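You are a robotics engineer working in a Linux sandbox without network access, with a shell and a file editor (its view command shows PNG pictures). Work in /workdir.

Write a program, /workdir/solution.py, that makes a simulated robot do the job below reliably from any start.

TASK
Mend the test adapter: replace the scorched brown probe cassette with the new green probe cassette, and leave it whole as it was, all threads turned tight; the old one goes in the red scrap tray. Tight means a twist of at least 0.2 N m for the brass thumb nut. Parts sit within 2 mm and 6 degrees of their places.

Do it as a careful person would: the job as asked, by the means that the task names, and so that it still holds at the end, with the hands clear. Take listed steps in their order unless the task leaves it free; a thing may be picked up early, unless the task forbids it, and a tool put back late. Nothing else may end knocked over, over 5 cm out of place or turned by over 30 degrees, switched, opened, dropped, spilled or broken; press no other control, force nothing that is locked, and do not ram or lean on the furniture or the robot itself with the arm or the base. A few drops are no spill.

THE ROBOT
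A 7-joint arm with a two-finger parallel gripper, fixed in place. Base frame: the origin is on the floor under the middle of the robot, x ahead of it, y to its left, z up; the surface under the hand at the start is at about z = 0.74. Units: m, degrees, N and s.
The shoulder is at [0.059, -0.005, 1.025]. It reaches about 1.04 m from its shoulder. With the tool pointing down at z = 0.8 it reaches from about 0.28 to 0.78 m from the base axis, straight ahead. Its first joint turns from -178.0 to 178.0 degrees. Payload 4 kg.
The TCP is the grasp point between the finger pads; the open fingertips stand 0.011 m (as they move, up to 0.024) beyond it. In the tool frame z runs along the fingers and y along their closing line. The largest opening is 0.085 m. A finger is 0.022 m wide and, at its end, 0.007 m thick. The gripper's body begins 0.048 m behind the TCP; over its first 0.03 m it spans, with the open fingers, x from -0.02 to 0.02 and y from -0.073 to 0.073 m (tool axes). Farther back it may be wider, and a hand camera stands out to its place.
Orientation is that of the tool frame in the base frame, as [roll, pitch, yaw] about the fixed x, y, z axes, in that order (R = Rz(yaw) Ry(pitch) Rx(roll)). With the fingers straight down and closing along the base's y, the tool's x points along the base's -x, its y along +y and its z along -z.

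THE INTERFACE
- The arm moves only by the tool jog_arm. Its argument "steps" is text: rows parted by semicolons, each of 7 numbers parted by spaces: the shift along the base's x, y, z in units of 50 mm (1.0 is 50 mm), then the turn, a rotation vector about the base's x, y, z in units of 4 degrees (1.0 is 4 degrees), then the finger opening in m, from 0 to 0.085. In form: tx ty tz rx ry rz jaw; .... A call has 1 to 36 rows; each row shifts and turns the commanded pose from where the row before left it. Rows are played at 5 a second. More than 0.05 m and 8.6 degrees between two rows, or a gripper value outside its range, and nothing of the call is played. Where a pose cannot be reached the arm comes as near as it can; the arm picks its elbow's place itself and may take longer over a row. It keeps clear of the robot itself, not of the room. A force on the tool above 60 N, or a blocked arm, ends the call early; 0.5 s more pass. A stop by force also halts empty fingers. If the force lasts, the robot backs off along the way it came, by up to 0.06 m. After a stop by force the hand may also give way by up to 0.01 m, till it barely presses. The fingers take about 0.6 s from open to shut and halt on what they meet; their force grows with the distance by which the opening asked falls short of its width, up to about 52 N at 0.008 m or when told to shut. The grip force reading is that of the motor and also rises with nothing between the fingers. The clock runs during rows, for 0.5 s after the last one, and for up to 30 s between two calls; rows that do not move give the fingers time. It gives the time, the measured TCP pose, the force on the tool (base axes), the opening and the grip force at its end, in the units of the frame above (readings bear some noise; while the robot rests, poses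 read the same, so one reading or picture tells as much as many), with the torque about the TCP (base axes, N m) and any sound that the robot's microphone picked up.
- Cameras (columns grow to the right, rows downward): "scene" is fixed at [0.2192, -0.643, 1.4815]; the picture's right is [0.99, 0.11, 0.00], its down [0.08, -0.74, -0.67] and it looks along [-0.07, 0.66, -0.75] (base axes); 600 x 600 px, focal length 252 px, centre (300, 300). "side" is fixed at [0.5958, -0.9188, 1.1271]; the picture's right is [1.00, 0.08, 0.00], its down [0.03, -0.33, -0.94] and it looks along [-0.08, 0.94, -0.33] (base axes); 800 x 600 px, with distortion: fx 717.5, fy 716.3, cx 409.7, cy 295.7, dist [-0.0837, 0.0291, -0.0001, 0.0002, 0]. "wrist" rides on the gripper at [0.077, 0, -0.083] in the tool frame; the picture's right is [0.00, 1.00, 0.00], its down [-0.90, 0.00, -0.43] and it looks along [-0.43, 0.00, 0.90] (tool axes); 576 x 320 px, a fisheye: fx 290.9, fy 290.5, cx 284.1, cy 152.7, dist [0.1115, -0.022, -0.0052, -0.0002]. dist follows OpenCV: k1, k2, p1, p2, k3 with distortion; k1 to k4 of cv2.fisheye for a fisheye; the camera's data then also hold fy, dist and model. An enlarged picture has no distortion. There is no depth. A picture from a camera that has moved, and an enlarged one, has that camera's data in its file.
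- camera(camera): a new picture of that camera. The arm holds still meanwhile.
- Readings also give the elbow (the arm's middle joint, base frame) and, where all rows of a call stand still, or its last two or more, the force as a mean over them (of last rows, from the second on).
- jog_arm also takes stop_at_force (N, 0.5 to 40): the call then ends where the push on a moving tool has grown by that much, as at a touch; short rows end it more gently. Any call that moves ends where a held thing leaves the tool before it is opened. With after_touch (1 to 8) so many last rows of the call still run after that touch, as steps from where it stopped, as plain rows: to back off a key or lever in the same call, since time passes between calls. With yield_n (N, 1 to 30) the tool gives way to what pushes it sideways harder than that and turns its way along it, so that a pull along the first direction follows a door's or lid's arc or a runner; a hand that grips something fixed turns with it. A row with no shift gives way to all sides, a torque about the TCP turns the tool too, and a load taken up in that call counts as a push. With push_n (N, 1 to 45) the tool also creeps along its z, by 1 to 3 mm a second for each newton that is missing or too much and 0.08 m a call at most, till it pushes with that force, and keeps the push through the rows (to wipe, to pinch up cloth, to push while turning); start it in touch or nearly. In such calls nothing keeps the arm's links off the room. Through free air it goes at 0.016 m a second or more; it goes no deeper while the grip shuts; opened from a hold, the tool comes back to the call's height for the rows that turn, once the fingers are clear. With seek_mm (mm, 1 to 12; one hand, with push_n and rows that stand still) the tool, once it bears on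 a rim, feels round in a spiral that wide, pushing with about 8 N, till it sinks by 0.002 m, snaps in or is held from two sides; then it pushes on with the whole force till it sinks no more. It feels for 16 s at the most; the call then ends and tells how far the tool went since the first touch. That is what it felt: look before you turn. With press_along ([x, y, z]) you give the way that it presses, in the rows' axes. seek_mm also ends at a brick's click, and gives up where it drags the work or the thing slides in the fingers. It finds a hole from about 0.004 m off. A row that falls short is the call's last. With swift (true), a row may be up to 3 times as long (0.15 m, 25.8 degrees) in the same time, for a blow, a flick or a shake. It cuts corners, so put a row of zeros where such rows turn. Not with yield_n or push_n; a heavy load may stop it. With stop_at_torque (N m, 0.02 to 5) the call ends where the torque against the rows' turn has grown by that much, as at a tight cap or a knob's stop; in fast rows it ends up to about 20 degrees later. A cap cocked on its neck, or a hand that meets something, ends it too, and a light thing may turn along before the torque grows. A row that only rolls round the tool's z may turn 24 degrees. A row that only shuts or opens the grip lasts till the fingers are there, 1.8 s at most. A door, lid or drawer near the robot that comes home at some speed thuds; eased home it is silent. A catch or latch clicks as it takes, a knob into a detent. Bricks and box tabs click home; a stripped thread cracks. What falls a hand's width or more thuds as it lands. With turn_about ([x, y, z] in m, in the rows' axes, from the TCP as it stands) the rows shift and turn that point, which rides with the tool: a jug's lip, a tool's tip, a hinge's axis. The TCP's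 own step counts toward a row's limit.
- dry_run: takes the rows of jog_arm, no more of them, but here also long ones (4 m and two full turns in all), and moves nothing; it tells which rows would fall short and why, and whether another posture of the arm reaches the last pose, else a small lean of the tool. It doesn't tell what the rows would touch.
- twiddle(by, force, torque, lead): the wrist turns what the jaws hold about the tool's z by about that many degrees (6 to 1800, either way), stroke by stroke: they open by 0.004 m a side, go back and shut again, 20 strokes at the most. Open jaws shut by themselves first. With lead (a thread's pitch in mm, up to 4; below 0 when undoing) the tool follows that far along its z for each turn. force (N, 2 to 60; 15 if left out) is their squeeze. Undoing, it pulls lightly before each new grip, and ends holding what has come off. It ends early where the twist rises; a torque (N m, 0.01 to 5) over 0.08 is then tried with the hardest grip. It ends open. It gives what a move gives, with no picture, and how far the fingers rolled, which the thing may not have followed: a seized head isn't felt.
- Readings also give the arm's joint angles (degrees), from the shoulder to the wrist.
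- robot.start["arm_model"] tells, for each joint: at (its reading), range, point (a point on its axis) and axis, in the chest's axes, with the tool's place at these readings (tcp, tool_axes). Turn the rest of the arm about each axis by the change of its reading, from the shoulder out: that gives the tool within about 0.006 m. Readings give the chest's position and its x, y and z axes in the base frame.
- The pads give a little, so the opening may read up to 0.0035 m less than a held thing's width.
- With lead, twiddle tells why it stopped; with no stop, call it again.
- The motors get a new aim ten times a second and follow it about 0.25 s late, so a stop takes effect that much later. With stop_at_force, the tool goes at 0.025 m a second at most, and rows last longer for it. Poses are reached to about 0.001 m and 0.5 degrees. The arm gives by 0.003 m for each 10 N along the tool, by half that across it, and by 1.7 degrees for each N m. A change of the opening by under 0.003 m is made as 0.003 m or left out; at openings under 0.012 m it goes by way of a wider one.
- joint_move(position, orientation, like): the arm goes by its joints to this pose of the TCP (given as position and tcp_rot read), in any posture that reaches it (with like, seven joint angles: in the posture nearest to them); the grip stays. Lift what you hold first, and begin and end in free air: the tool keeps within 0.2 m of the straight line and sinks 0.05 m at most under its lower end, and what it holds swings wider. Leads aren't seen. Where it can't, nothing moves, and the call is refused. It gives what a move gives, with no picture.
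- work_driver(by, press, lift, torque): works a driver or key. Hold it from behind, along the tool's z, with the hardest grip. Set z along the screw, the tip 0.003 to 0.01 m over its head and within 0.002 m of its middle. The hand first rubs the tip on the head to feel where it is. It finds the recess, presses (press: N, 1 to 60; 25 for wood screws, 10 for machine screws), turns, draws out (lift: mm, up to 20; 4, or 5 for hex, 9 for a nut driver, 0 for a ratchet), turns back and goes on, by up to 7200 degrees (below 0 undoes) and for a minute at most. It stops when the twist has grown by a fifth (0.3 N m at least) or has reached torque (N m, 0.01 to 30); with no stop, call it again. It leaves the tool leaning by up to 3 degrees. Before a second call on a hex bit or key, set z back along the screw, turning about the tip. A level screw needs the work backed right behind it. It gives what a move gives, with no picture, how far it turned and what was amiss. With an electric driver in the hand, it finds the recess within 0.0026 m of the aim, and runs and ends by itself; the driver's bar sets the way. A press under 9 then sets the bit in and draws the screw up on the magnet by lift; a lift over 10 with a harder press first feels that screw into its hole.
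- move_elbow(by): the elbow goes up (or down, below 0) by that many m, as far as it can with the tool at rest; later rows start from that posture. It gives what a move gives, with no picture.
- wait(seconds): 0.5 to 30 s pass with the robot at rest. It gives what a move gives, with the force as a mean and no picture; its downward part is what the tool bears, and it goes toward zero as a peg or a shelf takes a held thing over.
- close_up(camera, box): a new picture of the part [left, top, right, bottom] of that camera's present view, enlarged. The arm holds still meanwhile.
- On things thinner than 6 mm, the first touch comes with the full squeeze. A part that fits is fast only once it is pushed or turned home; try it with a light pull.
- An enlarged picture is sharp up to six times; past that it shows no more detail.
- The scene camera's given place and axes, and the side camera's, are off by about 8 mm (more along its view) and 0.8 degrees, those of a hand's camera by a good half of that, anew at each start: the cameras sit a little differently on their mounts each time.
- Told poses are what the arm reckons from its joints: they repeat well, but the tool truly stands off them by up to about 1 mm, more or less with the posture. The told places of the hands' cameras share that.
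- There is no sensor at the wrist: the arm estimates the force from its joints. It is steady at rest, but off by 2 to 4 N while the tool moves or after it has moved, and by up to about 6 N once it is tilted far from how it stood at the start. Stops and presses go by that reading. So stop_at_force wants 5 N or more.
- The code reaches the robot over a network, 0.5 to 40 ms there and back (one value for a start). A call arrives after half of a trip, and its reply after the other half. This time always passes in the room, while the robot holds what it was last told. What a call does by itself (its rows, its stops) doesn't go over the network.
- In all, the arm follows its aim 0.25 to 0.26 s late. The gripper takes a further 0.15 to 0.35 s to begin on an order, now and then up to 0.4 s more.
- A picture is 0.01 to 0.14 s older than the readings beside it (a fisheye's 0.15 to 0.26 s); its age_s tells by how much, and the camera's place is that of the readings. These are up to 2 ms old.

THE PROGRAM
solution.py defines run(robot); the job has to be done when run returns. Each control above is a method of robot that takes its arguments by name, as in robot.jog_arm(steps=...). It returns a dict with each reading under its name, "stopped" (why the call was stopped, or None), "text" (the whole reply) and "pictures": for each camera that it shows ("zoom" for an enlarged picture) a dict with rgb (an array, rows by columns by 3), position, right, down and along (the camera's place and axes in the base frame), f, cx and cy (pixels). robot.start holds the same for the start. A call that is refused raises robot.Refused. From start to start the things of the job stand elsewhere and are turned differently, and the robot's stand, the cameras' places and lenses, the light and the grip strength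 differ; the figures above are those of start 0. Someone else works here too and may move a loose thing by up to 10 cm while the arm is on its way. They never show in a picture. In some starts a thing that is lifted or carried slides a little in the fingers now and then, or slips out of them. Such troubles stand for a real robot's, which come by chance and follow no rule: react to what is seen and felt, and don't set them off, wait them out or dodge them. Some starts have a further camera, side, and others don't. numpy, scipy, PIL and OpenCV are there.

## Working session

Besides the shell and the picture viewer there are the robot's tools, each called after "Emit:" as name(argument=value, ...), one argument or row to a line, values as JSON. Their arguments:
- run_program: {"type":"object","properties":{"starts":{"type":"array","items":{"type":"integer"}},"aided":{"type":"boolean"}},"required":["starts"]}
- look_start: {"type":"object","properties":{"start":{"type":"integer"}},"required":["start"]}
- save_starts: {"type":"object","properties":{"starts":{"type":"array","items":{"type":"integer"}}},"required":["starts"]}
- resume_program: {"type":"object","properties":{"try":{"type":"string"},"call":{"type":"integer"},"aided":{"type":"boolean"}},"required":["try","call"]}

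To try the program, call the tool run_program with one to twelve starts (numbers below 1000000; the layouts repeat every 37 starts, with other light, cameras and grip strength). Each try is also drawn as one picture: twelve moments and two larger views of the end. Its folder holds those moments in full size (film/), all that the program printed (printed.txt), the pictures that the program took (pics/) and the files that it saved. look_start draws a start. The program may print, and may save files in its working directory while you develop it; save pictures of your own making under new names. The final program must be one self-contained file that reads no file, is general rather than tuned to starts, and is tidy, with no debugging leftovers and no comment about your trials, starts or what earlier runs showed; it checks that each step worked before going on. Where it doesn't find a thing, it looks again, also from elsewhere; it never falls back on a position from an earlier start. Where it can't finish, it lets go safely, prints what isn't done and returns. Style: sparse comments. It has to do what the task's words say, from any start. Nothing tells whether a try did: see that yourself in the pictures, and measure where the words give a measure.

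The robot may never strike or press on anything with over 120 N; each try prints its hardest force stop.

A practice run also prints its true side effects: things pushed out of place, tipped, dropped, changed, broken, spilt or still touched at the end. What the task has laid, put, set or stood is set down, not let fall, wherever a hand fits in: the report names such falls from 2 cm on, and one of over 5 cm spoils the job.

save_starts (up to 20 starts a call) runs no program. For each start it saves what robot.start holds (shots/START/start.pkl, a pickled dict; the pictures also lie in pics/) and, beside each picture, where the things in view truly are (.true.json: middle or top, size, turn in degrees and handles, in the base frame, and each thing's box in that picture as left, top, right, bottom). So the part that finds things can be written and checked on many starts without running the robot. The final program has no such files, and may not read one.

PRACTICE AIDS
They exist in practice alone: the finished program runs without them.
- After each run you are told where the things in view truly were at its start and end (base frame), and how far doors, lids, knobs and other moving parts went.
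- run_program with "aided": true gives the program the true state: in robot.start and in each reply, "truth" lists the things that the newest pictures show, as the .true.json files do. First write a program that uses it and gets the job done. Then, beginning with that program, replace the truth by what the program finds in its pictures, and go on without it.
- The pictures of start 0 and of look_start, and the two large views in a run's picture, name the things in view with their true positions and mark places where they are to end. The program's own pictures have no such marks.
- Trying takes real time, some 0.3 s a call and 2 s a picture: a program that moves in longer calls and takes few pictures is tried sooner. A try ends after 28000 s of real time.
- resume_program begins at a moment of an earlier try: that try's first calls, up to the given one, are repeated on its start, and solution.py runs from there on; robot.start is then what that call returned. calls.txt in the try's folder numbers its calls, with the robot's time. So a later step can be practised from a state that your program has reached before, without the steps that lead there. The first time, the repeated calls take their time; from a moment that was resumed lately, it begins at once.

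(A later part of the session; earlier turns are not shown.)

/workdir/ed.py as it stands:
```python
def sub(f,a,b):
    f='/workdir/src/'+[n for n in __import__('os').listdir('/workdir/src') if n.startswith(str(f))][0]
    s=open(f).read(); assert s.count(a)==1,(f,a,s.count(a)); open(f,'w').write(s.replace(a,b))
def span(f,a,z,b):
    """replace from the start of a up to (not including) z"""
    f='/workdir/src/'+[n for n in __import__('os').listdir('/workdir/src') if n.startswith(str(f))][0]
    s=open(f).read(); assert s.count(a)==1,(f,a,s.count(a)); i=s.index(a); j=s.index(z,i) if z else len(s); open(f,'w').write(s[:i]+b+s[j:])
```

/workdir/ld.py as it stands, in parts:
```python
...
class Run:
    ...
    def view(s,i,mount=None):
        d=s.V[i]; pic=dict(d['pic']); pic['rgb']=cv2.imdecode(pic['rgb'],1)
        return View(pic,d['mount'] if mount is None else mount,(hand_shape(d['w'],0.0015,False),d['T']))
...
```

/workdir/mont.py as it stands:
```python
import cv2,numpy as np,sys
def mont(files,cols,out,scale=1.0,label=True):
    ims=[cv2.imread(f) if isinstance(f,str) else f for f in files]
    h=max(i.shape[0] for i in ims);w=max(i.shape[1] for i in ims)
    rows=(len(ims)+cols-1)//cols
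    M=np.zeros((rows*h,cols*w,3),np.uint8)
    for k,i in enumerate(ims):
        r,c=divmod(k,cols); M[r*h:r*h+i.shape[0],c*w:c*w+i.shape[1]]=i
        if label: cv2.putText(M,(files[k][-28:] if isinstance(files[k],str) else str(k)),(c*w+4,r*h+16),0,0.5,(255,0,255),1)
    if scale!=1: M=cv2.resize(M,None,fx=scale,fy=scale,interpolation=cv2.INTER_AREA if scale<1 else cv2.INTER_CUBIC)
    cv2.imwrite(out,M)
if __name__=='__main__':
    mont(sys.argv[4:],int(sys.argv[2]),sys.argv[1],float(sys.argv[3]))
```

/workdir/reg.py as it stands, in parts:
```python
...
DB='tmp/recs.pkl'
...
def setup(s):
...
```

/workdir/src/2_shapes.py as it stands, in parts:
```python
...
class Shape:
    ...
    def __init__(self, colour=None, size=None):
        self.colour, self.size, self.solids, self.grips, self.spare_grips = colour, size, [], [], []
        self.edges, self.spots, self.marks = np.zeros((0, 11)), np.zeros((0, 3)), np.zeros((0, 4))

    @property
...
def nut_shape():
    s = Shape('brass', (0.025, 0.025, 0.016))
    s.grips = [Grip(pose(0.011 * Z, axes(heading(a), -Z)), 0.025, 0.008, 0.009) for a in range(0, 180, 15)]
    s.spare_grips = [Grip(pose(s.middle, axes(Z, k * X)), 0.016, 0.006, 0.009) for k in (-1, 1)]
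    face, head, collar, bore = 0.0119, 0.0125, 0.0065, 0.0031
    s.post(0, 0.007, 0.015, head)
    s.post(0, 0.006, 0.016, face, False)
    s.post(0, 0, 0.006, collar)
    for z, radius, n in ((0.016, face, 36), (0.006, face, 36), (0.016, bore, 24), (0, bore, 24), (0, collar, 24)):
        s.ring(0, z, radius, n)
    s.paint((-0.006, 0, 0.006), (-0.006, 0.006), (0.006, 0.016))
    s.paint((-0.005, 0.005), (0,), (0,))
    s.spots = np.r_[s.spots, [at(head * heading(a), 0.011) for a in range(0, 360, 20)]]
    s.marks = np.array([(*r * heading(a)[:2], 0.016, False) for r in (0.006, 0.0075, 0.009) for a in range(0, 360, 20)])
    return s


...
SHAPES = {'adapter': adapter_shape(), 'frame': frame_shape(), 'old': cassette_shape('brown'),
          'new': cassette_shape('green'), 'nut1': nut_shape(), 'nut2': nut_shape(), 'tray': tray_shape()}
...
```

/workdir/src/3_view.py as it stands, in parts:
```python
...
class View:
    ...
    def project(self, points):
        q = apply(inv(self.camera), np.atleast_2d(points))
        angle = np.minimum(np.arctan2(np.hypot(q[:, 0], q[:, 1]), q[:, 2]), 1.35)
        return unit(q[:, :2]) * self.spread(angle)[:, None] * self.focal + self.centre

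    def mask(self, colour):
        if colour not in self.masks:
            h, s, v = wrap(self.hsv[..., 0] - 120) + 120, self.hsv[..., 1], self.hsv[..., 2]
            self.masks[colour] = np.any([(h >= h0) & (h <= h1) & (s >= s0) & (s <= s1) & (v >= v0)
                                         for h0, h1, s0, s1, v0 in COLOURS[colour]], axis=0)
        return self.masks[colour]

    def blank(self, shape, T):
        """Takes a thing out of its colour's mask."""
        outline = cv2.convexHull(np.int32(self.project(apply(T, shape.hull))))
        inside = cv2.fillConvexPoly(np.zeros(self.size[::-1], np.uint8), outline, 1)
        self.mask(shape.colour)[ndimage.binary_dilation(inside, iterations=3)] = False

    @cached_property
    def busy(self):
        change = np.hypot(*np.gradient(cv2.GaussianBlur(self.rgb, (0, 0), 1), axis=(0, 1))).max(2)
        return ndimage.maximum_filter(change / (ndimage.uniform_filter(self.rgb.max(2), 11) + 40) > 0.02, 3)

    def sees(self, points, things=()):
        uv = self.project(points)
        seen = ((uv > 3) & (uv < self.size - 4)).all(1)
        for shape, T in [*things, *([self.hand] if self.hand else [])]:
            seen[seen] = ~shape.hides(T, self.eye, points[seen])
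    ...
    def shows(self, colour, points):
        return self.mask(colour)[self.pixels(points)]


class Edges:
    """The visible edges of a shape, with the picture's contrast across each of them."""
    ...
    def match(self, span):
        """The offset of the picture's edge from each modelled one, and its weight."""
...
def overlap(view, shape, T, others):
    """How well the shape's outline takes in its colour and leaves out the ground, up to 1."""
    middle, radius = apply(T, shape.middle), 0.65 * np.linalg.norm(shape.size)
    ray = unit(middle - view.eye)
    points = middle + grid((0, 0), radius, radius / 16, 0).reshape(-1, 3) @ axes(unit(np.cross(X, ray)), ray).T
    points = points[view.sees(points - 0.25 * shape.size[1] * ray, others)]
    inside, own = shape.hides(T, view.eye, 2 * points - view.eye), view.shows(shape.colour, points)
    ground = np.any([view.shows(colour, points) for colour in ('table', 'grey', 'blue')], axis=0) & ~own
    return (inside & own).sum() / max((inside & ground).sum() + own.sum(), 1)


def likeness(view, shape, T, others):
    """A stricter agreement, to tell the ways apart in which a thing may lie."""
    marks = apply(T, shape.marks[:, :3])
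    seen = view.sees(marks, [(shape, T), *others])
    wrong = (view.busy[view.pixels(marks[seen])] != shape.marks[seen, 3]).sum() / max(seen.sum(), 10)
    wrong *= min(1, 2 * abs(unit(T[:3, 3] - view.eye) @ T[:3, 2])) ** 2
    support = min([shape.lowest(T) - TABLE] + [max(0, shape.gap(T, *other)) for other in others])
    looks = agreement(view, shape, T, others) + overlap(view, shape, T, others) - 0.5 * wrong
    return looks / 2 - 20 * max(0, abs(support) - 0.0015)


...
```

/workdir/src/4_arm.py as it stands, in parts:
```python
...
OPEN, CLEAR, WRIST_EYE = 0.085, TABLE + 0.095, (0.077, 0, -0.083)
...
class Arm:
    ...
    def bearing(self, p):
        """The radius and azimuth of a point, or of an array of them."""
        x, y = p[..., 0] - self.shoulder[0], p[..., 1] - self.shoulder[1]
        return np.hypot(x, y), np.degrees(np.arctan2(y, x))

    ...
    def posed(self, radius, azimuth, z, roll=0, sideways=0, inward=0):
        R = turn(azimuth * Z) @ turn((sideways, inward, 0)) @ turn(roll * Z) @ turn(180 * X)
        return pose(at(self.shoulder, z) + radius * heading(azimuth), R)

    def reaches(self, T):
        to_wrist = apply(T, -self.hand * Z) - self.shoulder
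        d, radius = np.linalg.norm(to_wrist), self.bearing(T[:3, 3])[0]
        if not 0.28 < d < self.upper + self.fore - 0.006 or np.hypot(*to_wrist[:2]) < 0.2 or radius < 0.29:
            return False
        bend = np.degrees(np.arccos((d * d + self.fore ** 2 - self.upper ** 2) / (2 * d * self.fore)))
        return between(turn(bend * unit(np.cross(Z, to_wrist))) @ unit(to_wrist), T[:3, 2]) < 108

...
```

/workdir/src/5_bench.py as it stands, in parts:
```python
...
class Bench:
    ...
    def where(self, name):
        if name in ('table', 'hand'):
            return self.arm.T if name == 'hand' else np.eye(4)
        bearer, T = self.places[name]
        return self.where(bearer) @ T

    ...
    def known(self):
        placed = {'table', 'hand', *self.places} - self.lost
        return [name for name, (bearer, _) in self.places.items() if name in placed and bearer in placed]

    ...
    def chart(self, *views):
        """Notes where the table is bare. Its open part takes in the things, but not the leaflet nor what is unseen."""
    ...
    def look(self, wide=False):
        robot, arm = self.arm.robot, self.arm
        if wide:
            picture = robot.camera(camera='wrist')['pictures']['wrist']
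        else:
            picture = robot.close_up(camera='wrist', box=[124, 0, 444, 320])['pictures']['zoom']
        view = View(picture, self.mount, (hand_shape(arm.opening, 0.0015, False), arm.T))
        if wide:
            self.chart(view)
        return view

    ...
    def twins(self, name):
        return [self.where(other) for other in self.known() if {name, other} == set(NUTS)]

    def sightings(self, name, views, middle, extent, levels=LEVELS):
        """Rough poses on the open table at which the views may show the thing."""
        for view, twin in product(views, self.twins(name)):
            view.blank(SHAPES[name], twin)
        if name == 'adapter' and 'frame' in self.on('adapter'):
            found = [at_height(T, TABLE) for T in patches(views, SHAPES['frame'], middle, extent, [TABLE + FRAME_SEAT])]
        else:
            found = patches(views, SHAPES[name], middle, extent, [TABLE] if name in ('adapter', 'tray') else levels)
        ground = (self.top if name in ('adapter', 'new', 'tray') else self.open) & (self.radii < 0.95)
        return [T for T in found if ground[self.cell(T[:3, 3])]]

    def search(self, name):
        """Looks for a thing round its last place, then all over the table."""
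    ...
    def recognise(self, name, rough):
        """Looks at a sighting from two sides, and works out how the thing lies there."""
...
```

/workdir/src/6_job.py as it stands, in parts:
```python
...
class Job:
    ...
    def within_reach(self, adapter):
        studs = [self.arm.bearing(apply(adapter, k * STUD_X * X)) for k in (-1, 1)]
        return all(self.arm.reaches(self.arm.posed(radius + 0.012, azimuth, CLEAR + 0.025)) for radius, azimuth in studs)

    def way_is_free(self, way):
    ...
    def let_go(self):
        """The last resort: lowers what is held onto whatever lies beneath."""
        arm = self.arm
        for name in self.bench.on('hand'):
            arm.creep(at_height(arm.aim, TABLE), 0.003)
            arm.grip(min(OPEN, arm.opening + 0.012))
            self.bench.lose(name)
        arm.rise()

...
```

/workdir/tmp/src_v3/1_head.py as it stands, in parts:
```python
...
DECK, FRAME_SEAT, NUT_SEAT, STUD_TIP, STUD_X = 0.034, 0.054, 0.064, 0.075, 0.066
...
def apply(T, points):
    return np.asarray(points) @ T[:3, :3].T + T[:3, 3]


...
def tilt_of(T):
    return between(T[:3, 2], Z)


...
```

```bash
cd /workdir && cat ld.py | head -50; python3 ev.py 020_start29 | head -40 | cut -c1-190; grep -n "> recognise" runs/020_start29/log.txt | head -12
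```

```text
from dev import *
def mkshape(d):
    s=Shape(); s.__dict__.update(d); return s
class Run:
    def __init__(s,run):
        s.V,s.F=pickle.load(open(f'/workdir/runs/{run}/shots.pkl','rb'))
    def view(s,i,mount=None):
        d=s.V[i]; pic=dict(d['pic']); pic['rgb']=cv2.imdecode(pic['rgb'],1)
        return View(pic,d['mount'] if mount is None else mount,(hand_shape(d['w'],0.0015,False),d['T']))
    def fits(s,i):
        return [dict(views=f[1],shape=mkshape(f[2]),guesses=f[3],others=[(mkshape(o),P) for o,P in f[4]],slack=f[5],a=f[6],k=f[7],r=f[8]) for f in s.F if i in f[1]]
    def pic(s,i,scale=1,overlay=True):
        v=s.view(i); fs=[f for f in s.fits(i) if f['r'][1] is not None]
        im=v.picture['rgb'][:,:,::-1].copy()
        if scale!=1: im=cv2.resize(im,None,fx=scale,fy=scale,interpolation=cv2.INTER_CUBIC)
        for f in fs if overlay else ():
            e=Edges(v,f['shape'],f['r'][1],f['others'],2)
            if not e.count: continue
            o,w=e.match(2)
            for p,oo,ww in zip(e.uv,o,w):
                cv2.circle(im,tuple(np.round(((p+0.5)*scale-0.5)*16).astype(int)),16,(0,255,0) if abs(oo)<1.3 and ww>0.2 else (0,0,255),-1,cv2.LINE_AA,4)
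        cv2.putText(im,f"v{i} "+' '.join('%.2f'%f['r'][0] for f in fs),(4,22),0,0.7,(255,0,255),2)
        return im
if __name__=='__main__':
    import sys
    R=Run(sys.argv[1]); ids=[int(x) for x in sys.argv[4:]]
    mont([R.pic(abs(i),overlay=i>=0) for i in ids],int(sys.argv[2]),'tmp/a.png',float(sys.argv[3]),label=False)
42 > take_off nut1
115 DROP nut1 
144 rec nut1 False [v12] brass score 0.94 <0.4227 0.4889 0.8383 y-128.6 t0.3> TRUTH [([0.637, 0.319, 0.754], 15.0, 45), ([0.504, 0.382, 0.812], -53.0, 0)]
156 rec nut1 False [v12] brass score 0.94 <0.4227 0.4889 0.8383 y-128.6 t0.3> TRUTH [([0.637, 0.319, 0.754], 15.0, 45), ([0.504, 0.382, 0.812], -53.0, 0)]
170 rec nut1 False [v12] brass score 0.94 <0.4227 0.4889 0.8383 y-128.6 t0.3> TRUTH [([0.637, 0.319, 0.754], 15.0, 45), ([0.504, 0.382, 0.812], -53.0, 0)]
197 rec nut1 False [v12] brass score 0.94 <0.4227 0.4889 0.8383 y-128.6 t0.3> TRUTH [([0.637, 0.319, 0.754], 15.0, 45), ([0.504, 0.382, 0.812], -53.0, 0)]
213 rec nut1 False [v12] brass score 0.94 <0.4227 0.4889 0.8383 y-128.6 t0.3> TRUTH [([0.637, 0.319, 0.754], 15.0, 45), ([0.504, 0.382, 0.812], -53.0, 0)]
227 rec nut1 False [v12] brass score 0.94 <0.4227 0.4889 0.8383 y-128.6 t0.3> TRUTH [([0.637, 0.319, 0.754], 15.0, 45), ([0.504, 0.382, 0.812], -53.0, 0)]
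262 rec nut1 False [v12] brass score 0.94 <0.4227 0.4889 0.8383 y-128.6 t0.3> TRUTH [([0.637, 0.319, 0.754], 15.0, 45), ([0.504, 0.382, 0.812], -53.0, 0)]
278 rec nut1 False [v12] brass score 0.94 <0.4227 0.4889 0.8383 y-128.6 t0.3> TRUTH [([0.637, 0.319, 0.754], 15.0, 45), ([0.504, 0.382, 0.812], -53.0, 0)]
292 rec nut1 False [v12] brass score 0.94 <0.4227 0.4889 0.8383 y-128.6 t0.3> TRUTH [([0.637, 0.319, 0.754], 15.0, 45), ([0.504, 0.382, 0.812], -53.0, 0)]
293 ! search Trouble('the thumb nut is not to be seen')
318 rec nut1 False [v12] brass score 0.94 <0.4227 0.4889 0.8383 y-128.6 t0.3> TRUTH [([0.637, 0.319, 0.754], 15.0, 45), ([0.504, 0.382, 0.812], -53.0, 0)]
332 rec nut1 False [v12] brass score 0.94 <0.4227 0.4889 0.8383 y-128.6 t0.3> TRUTH [([0.637, 0.319, 0.754], 15.0, 45), ([0.504, 0.382, 0.812], -53.0, 0)]
346 rec nut1 False [v12] brass score 0.94 <0.4227 0.4889 0.8383 y-128.6 t0.3> TRUTH [([0.637, 0.319, 0.754], 15.0, 45), ([0.504, 0.382, 0.812], -53.0, 0)]
371 rec nut1 False [v12] brass score 0.94 <0.4227 0.4889 0.8383 y-128.6 t0.3> TRUTH [([0.637, 0.319, 0.754], 15.0, 45), ([0.504, 0.382, 0.812], -53.0, 0)]
388 rec nut1 False [v12] brass score 0.94 <0.4227 0.4889 0.8383 y-128.6 t0.3> TRUTH [([0.637, 0.319, 0.754], 15.0, 45), ([0.504, 0.382, 0.812], -53.0, 0)]
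402 rec nut1 False [v12] brass score 0.94 <0.4227 0.4889 0.8383 y-128.6 t0.3> TRUTH [([0.637, 0.319, 0.754], 15.0, 45), ([0.504, 0.382, 0.812], -53.0, 0)]
434 rec nut1 False [v12] brass score 0.94 <0.4227 0.4889 0.8383 y-128.6 t0.3> TRUTH [([0.637, 0.319, 0.754], 15.0, 45), ([0.504, 0.382, 0.812], -53.0, 0)]
448 rec nut1 False [v12] brass score 0.94 <0.4227 0.4889 0.8383 y-128.6 t0.3> TRUTH [([0.637, 0.319, 0.754], 15.0, 45), ([0.504, 0.382, 0.812], -53.0, 0)]
461 rec nut1 False [v12] brass score 0.94 <0.4227 0.4889 0.8383 y-128.6 t0.3> TRUTH [([0.637, 0.319, 0.754], 15.0, 45), ([0.504, 0.382, 0.812], -53.0, 0)]
462 ! search Trouble('the thumb nut is not to be seen')
490 rec nut1 False [v12] brass score 0.94 <0.4227 0.4889 0.8383 y-128.6 t0.3> TRUTH [([0.637, 0.319, 0.754], 15.0, 45), ([0.504, 0.382, 0.812], -53.0, 0)]
504 rec nut1 False [v12] brass score 0.94 <0.4227 0.4889 0.8383 y-128.6 t0.3> TRUTH [([0.637, 0.319, 0.754], 15.0, 45), ([0.504, 0.382, 0.812], -53.0, 0)]
517 rec nut1 False [v12] brass score 0.94 <0.4227 0.4889 0.8383 y-128.6 t0.3> TRUTH [([0.637, 0.319, 0.754], 15.0, 45), ([0.504, 0.382, 0.812], -53.0, 0)]
538 rec nut1 False [v12] brass score 0.94 <0.4227 0.4889 0.8383 y-128.6 t0.3> TRUTH [([0.637, 0.319, 0.754], 15.0, 45), ([0.504, 0.382, 0.812], -53.0, 0)]
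553 rec nut1 False [v12] brass score 0.94 <0.4227 0.4889 0.8383 y-128.6 t0.3> TRUTH [([0.637, 0.319, 0.754], 15.0, 45), ([0.504, 0.382, 0.812], -53.0, 0)]
569 rec nut1 False [v82 v83] brass score -0.68 <0.6038 0.6005 0.7933 y-25.5 t69.0> TRUTH [([0.637, 0.319, 0.754], 15.0, 45), ([0.504, 0.382, 0.812], -53.0, 0)]
601 rec nut1 False [v82 v83] brass score -0.68 <0.6038 0.6005 0.7933 y-25.5 t69.0> TRUTH [([0.637, 0.319, 0.754], 15.0, 45), ([0.504, 0.382, 0.812], -53.0, 0)]
615 rec nut1 False [v82 v83] brass score -0.68 <0.6038 0.6005 0.7933 y-25.5 t69.0> TRUTH [([0.637, 0.319, 0.754], 15.0, 45), ([0.504, 0.382, 0.812], -53.0, 0)]
630 rec nut1 False [v82 v83] brass score -0.68 <0.6038 0.6005 0.7933 y-25.5 t69.0> TRUTH [([0.637, 0.319, 0.754], 15.0, 45), ([0.504, 0.382, 0.812], -53.0, 0)]
631 ! search Trouble('the thumb nut is not to be seen')
656 rec nut1 False [v82 v83] brass score -0.68 <0.6038 0.6005 0.7933 y-25.5 t69.0> TRUTH [([0.637, 0.319, 0.754], 15.0, 45), ([0.504, 0.382, 0.812], -53.0, 0)]
668 rec nut1 False [v82 v83] brass score -0.68 <0.6038 0.6005 0.7933 y-25.5 t69.0> TRUTH [([0.637, 0.319, 0.754], 15.0, 45), ([0.504, 0.382, 0.812], -53.0, 0)]
681 rec nut1 False [v82 v83] brass score -0.68 <0.6038 0.6005 0.7933 y-25.5 t69.0> TRUTH [([0.637, 0.319, 0.754], 15.0, 45), ([0.504, 0.382, 0.812], -53.0, 0)]
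706 rec nut1 False [v82 v83] brass score -0.68 <0.6038 0.6005 0.7933 y-25.5 t69.0> TRUTH [([0.637, 0.319, 0.754], 15.0, 45), ([0.504, 0.382, 0.812], -53.0, 0)]
722 rec nut1 False [v82 v83] brass score -0.68 <0.6038 0.6005 0.7933 y-25.5 t69.0> TRUTH [([0.637, 0.319, 0.754], 15.0, 45), ([0.504, 0.382, 0.812], -53.0, 0)]
734 rec nut1 False [v82 v83] brass score -0.68 <0.6038 0.6005 0.7933 y-25.5 t69.0> TRUTH [([0.637, 0.319, 0.754], 15.0, 45), ([0.504, 0.382, 0.812], -53.0, 0)]
768 rec nut1 False [v82 v83] brass score -0.68 <0.6038 0.6005 0.7933 y-25.5 t69.0> TRUTH [([0.637, 0.319, 0.754], 15.0, 45), ([0.504, 0.382, 0.812], -53.0, 0)]
783 rec nut1 False [v82 v83] brass score -0.68 <0.6038 0.6005 0.7933 y-25.5 t69.0> TRUTH [([0.637, 0.319, 0.754], 15.0, 45), ([0.504, 0.382, 0.812], -53.0, 0)]
134:  > recognise nut1 <0.3932 0.1238 0.7500 y0.0 t0.0>
146:  > recognise nut1 <0.6212 0.5648 0.8000 y0.0 t0.0>
158:  > recognise nut1 <0.6482 0.5648 0.7700 y0.0 t0.0>
184:  > recognise nut1 <0.7906 0.4851 0.7500 y0.0 t0.0>
199:  > recognise nut1 <-0.0224 0.8361 0.7800 y0.0 t0.0>
215:  > recognise nut1 <0.6226 0.5331 0.8100 y0.0 t0.0>
251:  > recognise nut1 <0.8266 0.4311 0.7900 y0.0 t0.0>
264:  > recognise nut1 <0.7966 0.4311 0.8100 y0.0 t0.0>
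280:  > recognise nut1 <0.8746 0.4311 0.7600 y0.0 t0.0>
307:  > recognise nut1 <0.7532 0.4928 0.8000 y0.0 t0.0>
320:  > recognise nut1 <0.6272 0.5618 0.8000 y0.0 t0.0>
334:  > recognise nut1 <0.7652 0.5168 0.7700 y0.0 t0.0>Traceback (most recent call last):
  File "/workdir/ev.py", line 24, in <module>
    if out and a<=i<=b: print(i,out[:200])
                        ~~~~~^^^^^^^^^^^^^
BrokenPipeError: [Errno 32] Broken pipe
```

```bash
cd /workdir && sed -n 118,145p runs/020_start29/log.txt | cut -c1-170; python3 ld.py 020_start29 2 1 -13 -14 -21 -22
```

```text
      TRUTH nut [([0.635, 0.318, 0.754], 14.0, 46), ([0.504, 0.382, 0.812], -53.0, 0)]
      TRUTH tray [([0.646, 0.309, 0.755], -46.0, 0)]
! take_off Trouble('let fall on purpose')
> free_hand
  . wait 0.5 t 325.1 [0.5936, 0.3303, 0.8633] [173.9, 11.6, 54.8] F [1.2, 0.4, -2.6] w 0.0851 J3 -2.5 J7 17.0  
      TRUTH nut [([0.637, 0.319, 0.754], 15.0, 45), ([0.504, 0.382, 0.812], -53.0, 0)]
  . jog_arm 3 t 326.2 [0.5936, 0.3303, 0.8633] [173.9, 11.7, 54.8] F [1.2, 0.6, -2.5] w 0.0851 J3 -2.5 J7 17.0  
> search nut1
  < choose . = [<0.5912 0.3248 0.9600 y-18.6 t0.0>] (0.0s)
  . jog_arm 12 t 329.2 [0.5898, 0.3255, 0.9605] [-179.8, 0.1, -18.6] F [2.4, 1.4, -0.2] w 0.0851 J3 7.5 J7 -47.0  
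  . jog_arm 3 t 330.3 [0.5914, 0.3253, 0.96] [-179.8, 0.1, -18.5] F [2.5, 1.9, -0.2] w 0.0851 J3 7.5 J7 -46.9  
  . camera v13
  < choose . = [<0.5912 0.3248 0.9600 y81.4 t0.0>] (0.1s)
  . jog_arm 15 t 334.1 [0.5918, 0.3251, 0.9605] [-179.9, 0.1, 81.4] F [-0.2, 0.2, -0.3] w 0.0851 J3 -13.1 J7 45.1  
  . camera v14
  < sightings nut1 [v13 v14] [0.5912, 0.3248, 0.76] 0.25 = [<0.3932 0.1238 0.7500 y0.0 t0.0> <0.6212 0.5648 0.8000 y0.0 t0.0> <0.6482 0.5648 0.7700 y0.0 t0.0> <0.7052 0.5
  > recognise nut1 <0.3932 0.1238 0.7500 y0.0 t0.0>
    < choose . = [<0.3932 0.1238 0.8594 y-34.6 t0.0>] (0.1s)
    . jog_arm 17 t 338.6 [0.3937, 0.1236, 0.8599] [-179.6, 0.1, -34.6] F [1.3, 1.6, -1.5] w 0.0851 J3 13.5 J7 -45.7  
    . jog_arm 3 t 339.7 [0.3939, 0.1237, 0.8598] [179.9, -0.1, -34.5] F [0.8, 1.0, -1.9] w 0.0851 J3 13.8 J7 -46.4  
    . jog_arm 3 t 340.8 [0.393, 0.124, 0.86] [179.9, -0.1, -34.5] F [1.4, 1.1, -1.5] w 0.0851 J3 13.8 J7 -46.5  
    . close_up v15
    < choose . = [<0.3932 0.1238 0.8594 y75.5 t0.0>] (0.1s)
    . jog_arm 16 t 344.6 [0.393, 0.1246, 0.8599] [179.8, 0.0, 75.2] F [0.7, 0.7, -1.9] w 0.0851 J3 -16.0 J7 44.6  
    . jog_arm 3 t 345.7 [0.3928, 0.1236, 0.8597] [179.8, 0.0, 75.2] F [1.0, 0.9, -2.0] w 0.0851 J3 -15.9 J7 44.7  
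    . close_up v16
    < sightings nut1 [v15 v16] [0.3932, 0.1238, 0.758] 0.0725 = [<0.3902 0.1238 0.7700 y0.0 t0.0>] (0.2s)
  < recognise = False (3.4s)
```

View /workdir/tmp/a.png

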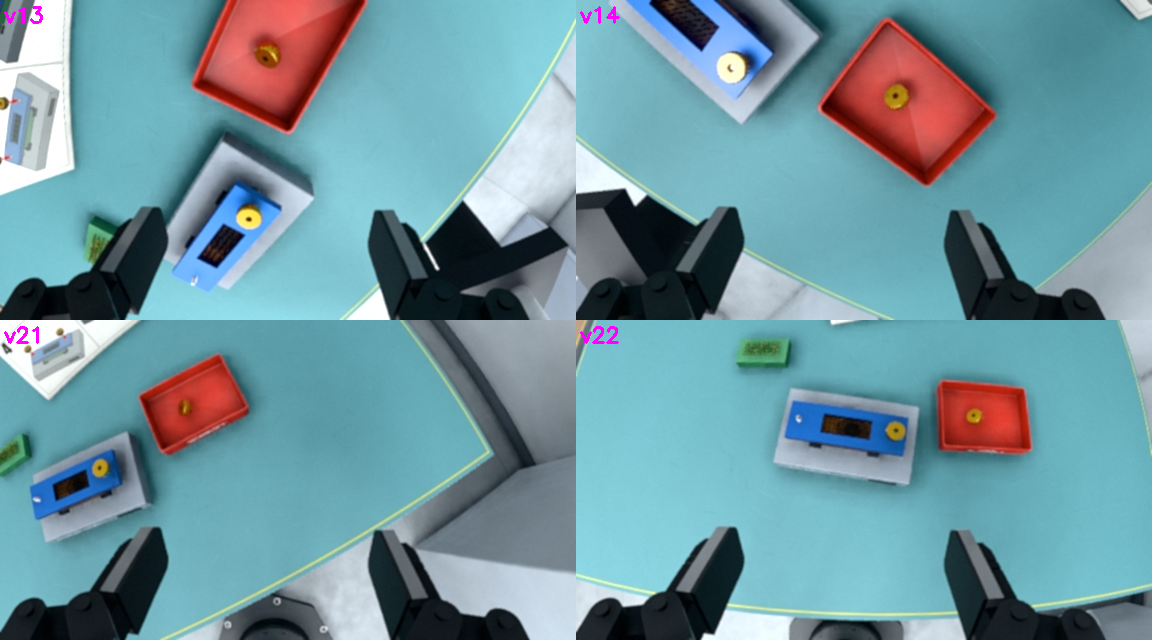

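```bash
cd /workdir && cat dev.py | head -30; grep -n "> recognise nut1 <0.6[2-4].. 0.3" runs/020_start29/log.txt | head -3; python3 - <<'E'
from ld import *
R=Run('020_start29')
p=np.array([0.637,0.319,0.754])
ims=[]
ids=[i for i,d in enumerate(R.V) if np.linalg.norm(d['T'][:2,3]-p[:2])<0.06][:6]
print(ids)
for i in ids:
    v=R.view(i); uv=v.project(p)[0]; r=int(v.focal[0]*0.03/np.linalg.norm(p-v.eye)); s=100/r
    M=np.array([[s,0,100-s*uv[0]],[0,s,100-s*uv[1]]])
    ims.append(np.vstack([cv2.warpAffine(v.picture['rgb'][:,:,::-1].copy(),M,(200,200)), cv2.warpAffine(np.uint8(np.dstack([v.mask('brass')*255,v.mask('brown')*255,v.mask('red')*255])),M,(200,200))]))
cv2.imwrite('tmp/a.png',np.hstack(ims))
E
```

```text
import glob,pickle,cv2,numpy as np
src=''.join(open(f).read() for f in sorted(glob.glob('/workdir/src/*.py')))
exec(compile(src,'core','exec'))
from mont import mont
np.set_printoptions(precision=4,suppress=True,linewidth=200)
def draw(view,things,extra=(),scale=1):
    im=view.picture['rgb'][:,:,::-1].copy()
    if scale!=1: im=cv2.resize(im,None,fx=scale,fy=scale,interpolation=cv2.INTER_CUBIC)
    for i,(sh,T) in enumerate(things):
        e=Edges(view,sh,T,[t for j,t in enumerate(things) if j!=i]+list(extra),2)
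        if not e.count: continue
        o,w=e.match(2)
        for p,oo,ww in zip(e.uv,o,w):
            cv2.circle(im,tuple(np.round(((p+0.5)*scale-0.5)*16).astype(int)),16,(0,160,0) if abs(oo)<1.3 and ww>0.2 else (0,0,255),-1,cv2.LINE_AA,4)
    return im
NAMES={'grey test adapter':'adapter','green probe cassette':'new','blue clamping frame':'frame','scorched brown probe cassette':'old','red scrap tray':'tray'}
def tposes(truth):
    out={}
    for n,v in truth.items():
        v=[t for t in v if 'centre' in t]
        for k,t in enumerate(v):
            name=NAMES.get(n,'nut%d'%(k+1) if 'nut' in n else None)
            if name: out[name]=flat(at(t['centre'],t['foot_top_z'][0]),t['yaw'])
    if 'adapter' in out: out['adapter']=out['adapter']@pose((0,0.001,0))
    return out
[13, 14, 40, 41, 67, 68]
```

View /workdir/tmp/a.png

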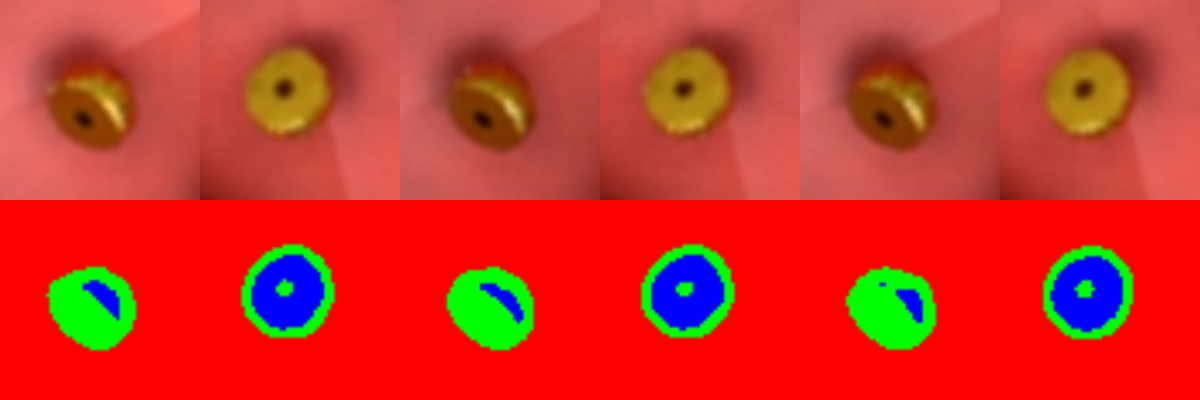

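```bash
cd /workdir && cp -r src tmp/src_v4 && cat reg.py && python3 ev.py 020_start36 | grep -v "^.* rec .* False" | head -30 | cut -c1-200
```

```text
"""offline regression of recognise: python3 reg.py collect runs... | python3 reg.py test [filter] [-v]"""
import sys,re,os,time
from ld import *
from multiprocessing import Pool
DB='tmp/recs.pkl'
def collect(runs):
    db=pickle.load(open(DB,'rb')) if os.path.exists(DB) else {}
    for d in runs:
        run=os.path.basename(d)
        if not os.path.exists(d+'/shots.pkl'): continue
        R=Run(run); txt=open(d+'/log.txt').read(); seen=set()
        for m in re.finditer(r'> recognise (\w+) <(\S+) (\S+) (\S+) y(\S+) [^\n]*\n(?:(?!recognise)[\s\S])*?fit \[v(\d+) v(\d+)\]',txt):
            name=m[1]; p=np.array([float(m[k]) for k in (2,3,4)]); a,c=int(m[6]),int(m[7])
            tr=R.V[c]['truth'].get('nut' if name in NUTS else name,[])
            tr=[t for t in tr if np.linalg.norm(np.array(t[0])[:2]-p[:2])<0.06]
            t=min(tr,key=lambda t:np.linalg.norm(np.array(t[0])[:2]-p[:2])) if tr else None
            key=(name[:3],str(t))
            if key in seen: continue
            seen.add(key)
            db[f'{run}:{a}']=dict(run=run,name=name,rough=flat(p,float(m[5])),V=[R.V[a],R.V[c]],ids=(a,c),truth=t)
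    pickle.dump(db,open(DB,'wb')); print(len(db))
def setup(s):
    st=int(s['run'].split('start')[1])%37
    class Rb: start=pickle.load(open(f'shots/{st}/start.pkl','rb'))
    j=Job(Rb); b=j.bench; th=s['V'][0]['things']; b.places={}
    for n in ['adapter','tray']+[n for n in th if n not in('adapter','tray')]:
        if n in th: b.put(n,th[n],b.bearer_of(n,th[n]))
    b.top[:]=True; b.open[:]=True; b.places[s['name']]=('table',np.eye(4)); b.lose(s['name'])
    R=Run.__new__(Run); R.V=s['V']; vs=[R.view(0),R.view(1)]; it=iter(vs*5)
    b.view_of=lambda *a,**k: next(it); j.arm.polar=lambda T,_p=j.arm.polar: _p(T)
    return j,b,vs
def one(item):
    key,s=item; j,b,vs=setup(s); t0=time.time(); name=s['name']
    g=Bench.recognise.__globals__; bf=g['best_fit']; sc=[]
    def bf2(*a,**k): r=bf(*a,**k); sc.append(r[0]); return r
    g['best_fit']=bf2
    ok=b.recognise(name,s['rough']); g['best_fit']=bf
    t=s['truth']; sc=max(sc,default=-9)
    if t is None: return (not ok),f"{key} {name} nothing there: {ok} {sc:.2f}"
    if not ok: return False,f"{key} {name} MISSED {sc:.2f} truth {t}"
    P=b.where(name); h=SHAPES[name].hull[:,2]; c=apply(P,(h.max()+h.min())/2*Z); e=(c-t[0])*1e3
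    tilt=tilt_of(P); dt=tilt-t[2]
    if name=='frame': dt=min(dt,180-tilt-t[2],key=abs)
    good=np.abs(e[:2]).max()<4.5 and abs(e[2])<3 and abs(dt)<8
    return good,f"{key} {name} {sc:.2f} err {e.round(1).tolist()} tilt {tilt:.0f}/{t[2]} z {t[0][2]} {b.places[name][0]} {time.time()-t0:.1f}s"
if __name__=='__main__':
    if sys.argv[1]=='collect': collect(sys.argv[2:])
    else:
        db=pickle.load(open(DB,'rb')); f=sys.argv[2] if len(sys.argv)>2 else ''
        items=[(k,s) for k,s in db.items() if re.search(f,k+' '+s['name'])]
        with Pool(2) as p: out=p.map(one,items,1)
        for g,l in out:
            if not g or '-v' in sys.argv: print('ok ' if g else 'BAD',l.replace('_start','_'))
        print(sum(g for g,_ in out),'of',len(out))
51 > take_off nut1
114 DROP nut1 
115 OOR ': 'row 3 (row 3: joint 4 at its end (1 is at the shoulder); short by 0.006 m and 0.0 degrees)'}
117 ! take_off Trouble('the arm falls short')
121 > park nut1
129 ! feel Trouble('the thumb nut does not show in the fingers')  | [v11] brass score -0.44 <0.5372 0.2629 0.8431 y-151.0 t25.2> d [-13.2, -7.3, 7.9]
134 > park nut1
139 ! feel Trouble('the thumb nut does not show in the fingers')  | [v12] brass score -0.50 <0.5501 0.2705 0.8356 y179.0 t0.3> d [0.0, 0.0, 0.0]
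142 > let_go
197 ! choose NoWay('no way to reach it')
234 ! choose NoWay('no way to reach it')
237 ! choose NoWay('no way to reach it')
252 rec nut1 True [v28 v29] brass score 0.56 <0.6406 0.3340 0.7521 y0.0 t-0.5> TRUTH [([0.433, 0.45, 0.812], 5.0, 0), ([0.645, 0.335, 0.754], -100.0, 45)]
253 > take_off nut2
321 > park nut2
341 > release nut2 <0.3100 0.4200 0.7400 y-120.8 t0.0> table
349 > take_off frame
374 > park frame
395 > release frame <0.2400 0.5700 0.7400 y72.5 t0.0> table
403 > scrap
440 DROP old <
467 rec old True [v49 v50] brown score 0.94 <0.4305 0.3464 0.7405 y177.4 t0.4> TRUTH [([0.43, 0.346, 0.755], -3.0, 0)]
468 > scrap
527 > release old <0.6818 0.3440 0.7440 y-44.1 t0.0> tray
538 > put_on new
565 ! choose NoWay('no way to reach it')
567 > park new
591 > release new <0.5500 0.2200 0.7400 y24.2 t0.0> table
599 > put_on new
632 DROP new <
```

```bash
cd /workdir && python3 - <<'E'
from ed import *
span(3, "    def blank(self, shape, T):", "    @cached_property\n    def busy", '''    def region(self, shape, T):
        outline = cv2.convexHull(np.int32(self.project(apply(T, shape.hull))))
        inside = cv2.fillConvexPoly(np.zeros(self.size[::-1], np.uint8), outline, 1)
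        return ndimage.binary_dilation(inside, iterations=3)

''')
sub(5, """        for view, twin in product(views, self.twins(name)):
            view.blank(SHAPES[name], twin)
""", """        for view, twin in product(views, self.twins(name)):
            view.mask('brass')[view.region(SHAPES[name], twin)] = False
""")
sub(5, """        if wide:
            self.chart(view)
        return view
""", """        self.widen_brass(view)
        if wide:
            self.chart(view)
        return view

    def widen_brass(self, view):
        \"\"\"In the tray, brass mirrors the red and looks brown.\"\"\"
        if {'tray', 'old'} <= set(self.known()):
            tray, old = (view.region(SHAPES[name], self.where(name)) for name in ('tray', 'old'))
            view.mask('brass')[tray & ~old & view.mask('brown')] = True
""")
sub(6, """        studs = [self.arm.bearing(apply(adapter, k * STUD_X * X)) for k in (-1, 1)]
        return all(self.arm.reaches(self.arm.posed(radius + 0.012, azimuth, CLEAR + 0.025)) for radius, azimuth in studs)
""", """        arm = self.arm
        studs = [arm.bearing(apply(adapter, k * STUD_X * X)) for k in (-1, 1)]
        return all(arm.reaches(arm.posed(radius + 0.012, azimuth, CLEAR + 0.025)) for radius, azimuth in studs)
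""")
E
sed -i 's/vs=\[R.view(0),R.view(1)\]; it=/vs=[R.view(0),R.view(1)]; [b.widen_brass(v) for v in vs]; it=/' reg.py
export OMP_NUM_THREADS=1; python3 reg.py collect runs/020_* ; time python3 reg.py test '020_.*nut' -v | cut -c1-170
```

```text
203
ok  020_12:56 nut1 0.86 err [-0.2, 1.8, 1.1] tilt 180/180 z 0.752 tray 19.2s
ok  020_23:15 nut1 nothing there: False -1.00
BAD 020_23:103 nut1 0.77 err [0.7, 2.6, 2.7] tilt 159/180 z 0.748 table 18.9s
BAD 020_23:109 nut1 0.75 err [1.4, 2.0, 3.2] tilt 159/180 z 0.748 table 17.5s
ok  020_23:121 nut1 0.85 err [0.1, 0.7, 0.4] tilt 90/90 z 0.753 table 16.1s
ok  020_23:132 nut1 0.90 err [0.5, 1.1, -0.0] tilt 0/0 z 0.748 table 14.6s
ok  020_24:16 nut1 0.81 err [2.6, 0.8, 0.0] tilt 180/180 z 0.748 table 16.4s
ok  020_24:26 nut2 0.93 err [1.6, 0.4, -0.4] tilt 0/0 z 0.782 table 10.3s
ok  020_24:80 nut1 0.71 err [2.4, 0.6, -0.3] tilt 180/180 z 0.812 table 17.8s
ok  020_24:84 nut1 0.92 err [1.9, -0.0, -0.7] tilt 0/0 z 0.782 table 13.7s
ok  020_24:100 nut2 0.89 err [2.6, 0.7, -0.0] tilt 0/0 z 0.748 table 15.0s
ok  020_29:82 nut1 nothing there: False -9.00
ok  020_34:13 nut1 0.78 err [0.5, 0.4, 0.0] tilt 180/180 z 0.748 table 16.8s
ok  020_34:21 nut2 0.86 err [1.5, -0.9, 0.0] tilt 90/90 z 0.787 table 13.7s
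ok  020_34:90 nut2 0.78 err [0.4, -0.3, 0.0] tilt 180/180 z 0.748 table 13.0s
ok  020_34:101 nut2 0.90 err [0.3, -0.7, -0.0] tilt 0/0 z 0.748 table 12.5s
ok  020_35:15 nut1 0.88 err [-0.4, 1.2, -0.0] tilt 0/0 z 0.748 table 11.9s
ok  020_35:23 nut2 0.74 err [-0.5, 1.2, 0.0] tilt 180/180 z 0.748 table 11.6s
ok  020_35:76 nut2 0.78 err [-0.8, 1.6, 0.7] tilt 180/180 z 0.782 table 10.6s
ok  020_35:80 nut2 0.78 err [-0.5, 1.5, 0.5] tilt 180/180 z 0.782 table 9.4s
ok  020_35:84 nut2 0.77 err [-0.9, 0.5, 0.8] tilt 180/180 z 0.782 table 9.8s
ok  020_35:88 nut2 0.79 err [-0.9, 1.8, 0.6] tilt 180/180 z 0.782 table 7.7s
ok  020_35:92 nut2 0.77 err [-0.8, 1.4, 1.1] tilt 180/180 z 0.782 table 10.6s
BAD 020_36:15 nut1 0.75 err [1.9, 0.8, 4.3] tilt 135/45 z 0.754 tray 8.0s
BAD 020_4:15 nut1 0.77 err [-0.8, -1.0, 1.9] tilt 159/180 z 0.748 table 7.7s
ok  020_4:23 nut2 0.87 err [-1.3, -0.1, -0.8] tilt 93/90 z 0.753 table 11.6s
BAD 020_4:79 nut1 0.74 err [-0.2, 0.8, 1.8] tilt 159/180 z 0.748 table 7.8s
ok  020_4:92 nut1 0.79 err [-0.1, 0.6, 0.0] tilt 180/180 z 0.748 table 12.0s
ok  020_4:120 nut2 0.74 err [0.4, -0.9, 0.0] tilt 180/180 z 0.748 table 7.2s
ok  020_7:32 nut2 0.88 err [-0.8, 0.0, 0.5] tilt 46/45 z 0.75 table 8.1s
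ok  020_7:94 nut1 0.85 err [-0.7, -0.7, 0.0] tilt 0/0 z 0.748 table 12.1s
ok  020_7:101 nut1 0.85 err [-1.0, -0.2, -0.6] tilt 90/90 z 0.753 table 9.8s
ok  020_7:123 nut2 0.85 err [-0.5, -0.1, 0.0] tilt 0/0 z 0.748 table 11.7s
28 of 33
real	3m29.418s
user	5m47.187s
sys	0m1.449s
```

```bash
cd /workdir && export OMP_NUM_THREADS=1; (time python3 reg.py test 'nut' -v > tmp/reg_before.txt) 2>&1 | grep real; grep -v '^ok' tmp/reg_before.txt | cut -c1-170
```

```text
real	9m2.118s
BAD 016_10:13 nut1 0.72 err [-3.3, 3.2, 2.5] tilt 134/90 z 0.756 tray 15.1s
BAD 016_15:85 nut1 0.71 err [-0.9, 0.3, -0.7] tilt 180/157 z 0.819 table 17.3s
BAD 016_15:102 nut1 MISSED 0.77 truth ([0.606, -0.17, 0.748], -29.0, 0)
BAD 016_15:104 nut1 0.75 err [-1.1, -2.3, 2.2] tilt 159/90 z 0.753 table 13.7s
BAD 016_4:106 nut1 nothing there: True 0.62
BAD 016_4:131 nut2 MISSED 0.48 truth ([0.656, -0.009, 0.812], -88.0, 0)
BAD 016_8:15 nut1 MISSED -9.00 truth ([0.574, -0.003, 0.812], -58.0, 0)
BAD 019_7:94 nut1 nothing there: True 0.61
BAD 020_23:103 nut1 0.77 err [0.7, 2.6, 2.7] tilt 159/180 z 0.748 table 8.6s
BAD 020_23:109 nut1 0.75 err [1.4, 2.0, 3.2] tilt 159/180 z 0.748 table 10.3s
BAD 020_36:15 nut1 0.75 err [1.9, 0.8, 4.3] tilt 135/45 z 0.754 tray 7.6s
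BAD 020_4:15 nut1 0.77 err [-0.8, -1.0, 1.9] tilt 159/180 z 0.748 table 7.3s
BAD 020_4:79 nut1 0.74 err [-0.2, 0.8, 1.8] tilt 159/180 z 0.748 table 7.5s
87 of 100
```

```bash
cd /workdir && python3 - <<'E'
from ed import *
sub(2, """        self.colour, self.size, self.solids, self.grips, self.spare_grips = colour, size, [], [], []
""", """        self.colour, self.size, self.solids, self.grips, self.spare_grips = colour, size, [], [], []
        self.stable_tilts = np.array([0, 90, 180])
""")
sub(2, """    face, head, collar, bore = 0.0119, 0.0125, 0.0065, 0.0031
""", """    s.stable_tilts = np.array([0, 46, 90, 180])
    face, head, collar, bore = 0.0119, 0.0125, 0.0065, 0.0031
""")
sub(3, """    return looks / 2 - 20 * max(0, abs(support) - 0.0015)
""", """    unstable = np.clip(np.abs(shape.stable_tilts - tilt_of(T)).min() / 10 - 0.5, 0, 1)
    return looks / 2 - 20 * max(0, abs(support) - 0.0015) - 0.04 * unstable
""")
E
export OMP_NUM_THREADS=1; K=$(python3 - <<'E'
import re
ks=[]
for l in open('/workdir/tmp/reg_before.txt'):
    m=re.search(r'tilt (\d+)/(\d+)',l)
    if l.startswith('BAD') or (m and min(abs(int(m[2])-k) for k in (0,45,90,180))>6):
        ks.append(l.split()[1].replace('_','_start')+' ')
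print('|'.join(ks))
E
); python3 reg.py test "$K" -v | cut -c1-150
```

```text
BAD 016_10:13 nut1 0.70 err [0.1, 3.9, 3.8] tilt 180/90 z 0.756 tray 6.3s
BAD 016_15:85 nut1 0.71 err [-0.9, 0.3, -0.7] tilt 180/157 z 0.819 table 6.5s
BAD 016_15:102 nut1 MISSED 0.77 truth ([0.606, -0.17, 0.748], -29.0, 0)
ok  016_15:104 nut1 0.72 err [-0.3, 0.6, -1.2] tilt 90/90 z 0.753 table 5.7s
ok  016_3:113 nut2 0.78 err [0.3, 0.4, -1.4] tilt 138/138 z 0.819 table 6.2s
ok  016_3:120 nut2 0.80 err [1.1, 0.5, -0.6] tilt 136/134 z 0.818 table 6.2s
ok  016_3:127 nut2 0.81 err [1.1, 0.5, -1.0] tilt 136/134 z 0.818 table 6.1s
BAD 016_4:106 nut1 nothing there: True 0.58
BAD 016_4:131 nut2 MISSED 0.44 truth ([0.656, -0.009, 0.812], -88.0, 0)
BAD 016_8:15 nut1 MISSED -9.00 truth ([0.574, -0.003, 0.812], -58.0, 0)
BAD 019_7:94 nut1 nothing there: True 0.57
BAD 020_23:103 nut1 0.73 err [0.7, 2.6, 2.7] tilt 159/180 z 0.748 table 6.0s
ok  020_23:109 nut1 0.73 err [-0.4, 1.7, 0.0] tilt 180/180 z 0.748 table 6.0s
BAD 020_36:15 nut1 0.71 err [0.1, -0.6, 4.2] tilt 180/45 z 0.754 tray 6.0s
ok  020_4:15 nut1 0.73 err [-0.6, 0.3, 0.0] tilt 180/180 z 0.748 table 6.1s
ok  020_4:79 nut1 0.71 err [-0.4, 0.2, 0.0] tilt 180/180 z 0.748 table 5.9s
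7 of 16
```

```bash
cd /workdir && cat > t_rec.py <<'E'
import sys
from reg import *
db=pickle.load(open(DB,'rb')); ims=[]
for key in sys.argv[1:]:
    s=db[key]; j,b,vs=setup(s); name=s['name']
    ok=b.recognise(name,s['rough']); P=b.where(name) if ok else s['rough']
    c=np.array(s['truth'][0])
    for v in vs:
        uv=v.project(c)[0]; r=int(v.focal[0]*0.025/np.linalg.norm(c-v.eye)); k=130/r
        M=np.array([[k,0,130-k*uv[0]],[0,k,130-k*uv[1]]])
        a=cv2.warpAffine(v.picture['rgb'][:,:,::-1].copy(),M,(260,260)); o=a.copy()
        e=Edges(v,SHAPES[name],P,[],2)
        if e.count:
            oo,ww=e.match(2)
            for p,x,w in zip(e.uv,oo,ww): cv2.circle(o,tuple(np.round((M@np.r_[p,1])).astype(int)),2,(0,255,0) if abs(x)<1.3 and w>0.2 else (255,0,0),-1)
        m=cv2.warpAffine(np.uint8(np.dstack([v.mask('brass')*255,v.mask('brown')*255,v.mask('red')*255])),M,(260,260))
        ims.append(np.vstack([a,o,m]))
cv2.imwrite('tmp/a.png',np.hstack(ims))
E
OMP_NUM_THREADS=1 python3 t_rec.py 020_start36:15 016_start10:13
```

```text
(no output)
```

View /workdir/tmp/a.png

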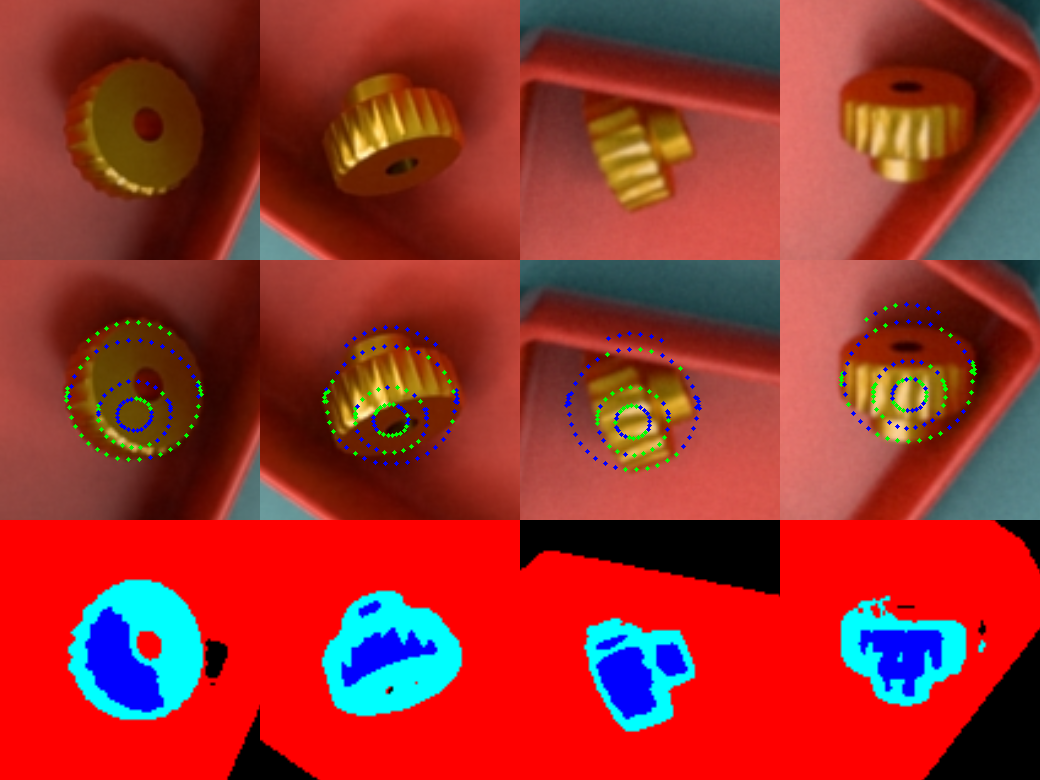

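```bash
cd /workdir && python3 - <<'E'
from ed import *
sub(3, """    ground = np.any([view.shows(colour, points) for colour in ('table', 'grey', 'blue')], axis=0) & ~own
""", """    grounds = ['table', 'grey', 'blue'] + ['red'] * (shape.colour != 'brown')
    ground = np.any([view.shows(colour, points) for colour in grounds], axis=0) & ~own
""")
E
export OMP_NUM_THREADS=1; K=$(grep ' tray ' tmp/reg_before.txt | awk '{sub("_","_start",$2); printf "%s |",$2}' | sed 's/|$//'); python3 reg.py test "$K" -v | cut -c1-150;  python3 t_rec.py 020_start36:15 016_start10:13
```

```text
ok  016_10:13 nut1 0.77 err [-0.3, 1.4, 1.8] tilt 91/90 z 0.756 table 6.6s
ok  020_12:56 nut1 0.81 err [-0.2, 1.8, 1.1] tilt 180/180 z 0.752 tray 6.7s
ok  020_36:15 nut1 0.90 err [0.1, 0.9, 0.9] tilt 46/45 z 0.754 tray 6.4s
3 of 3
```

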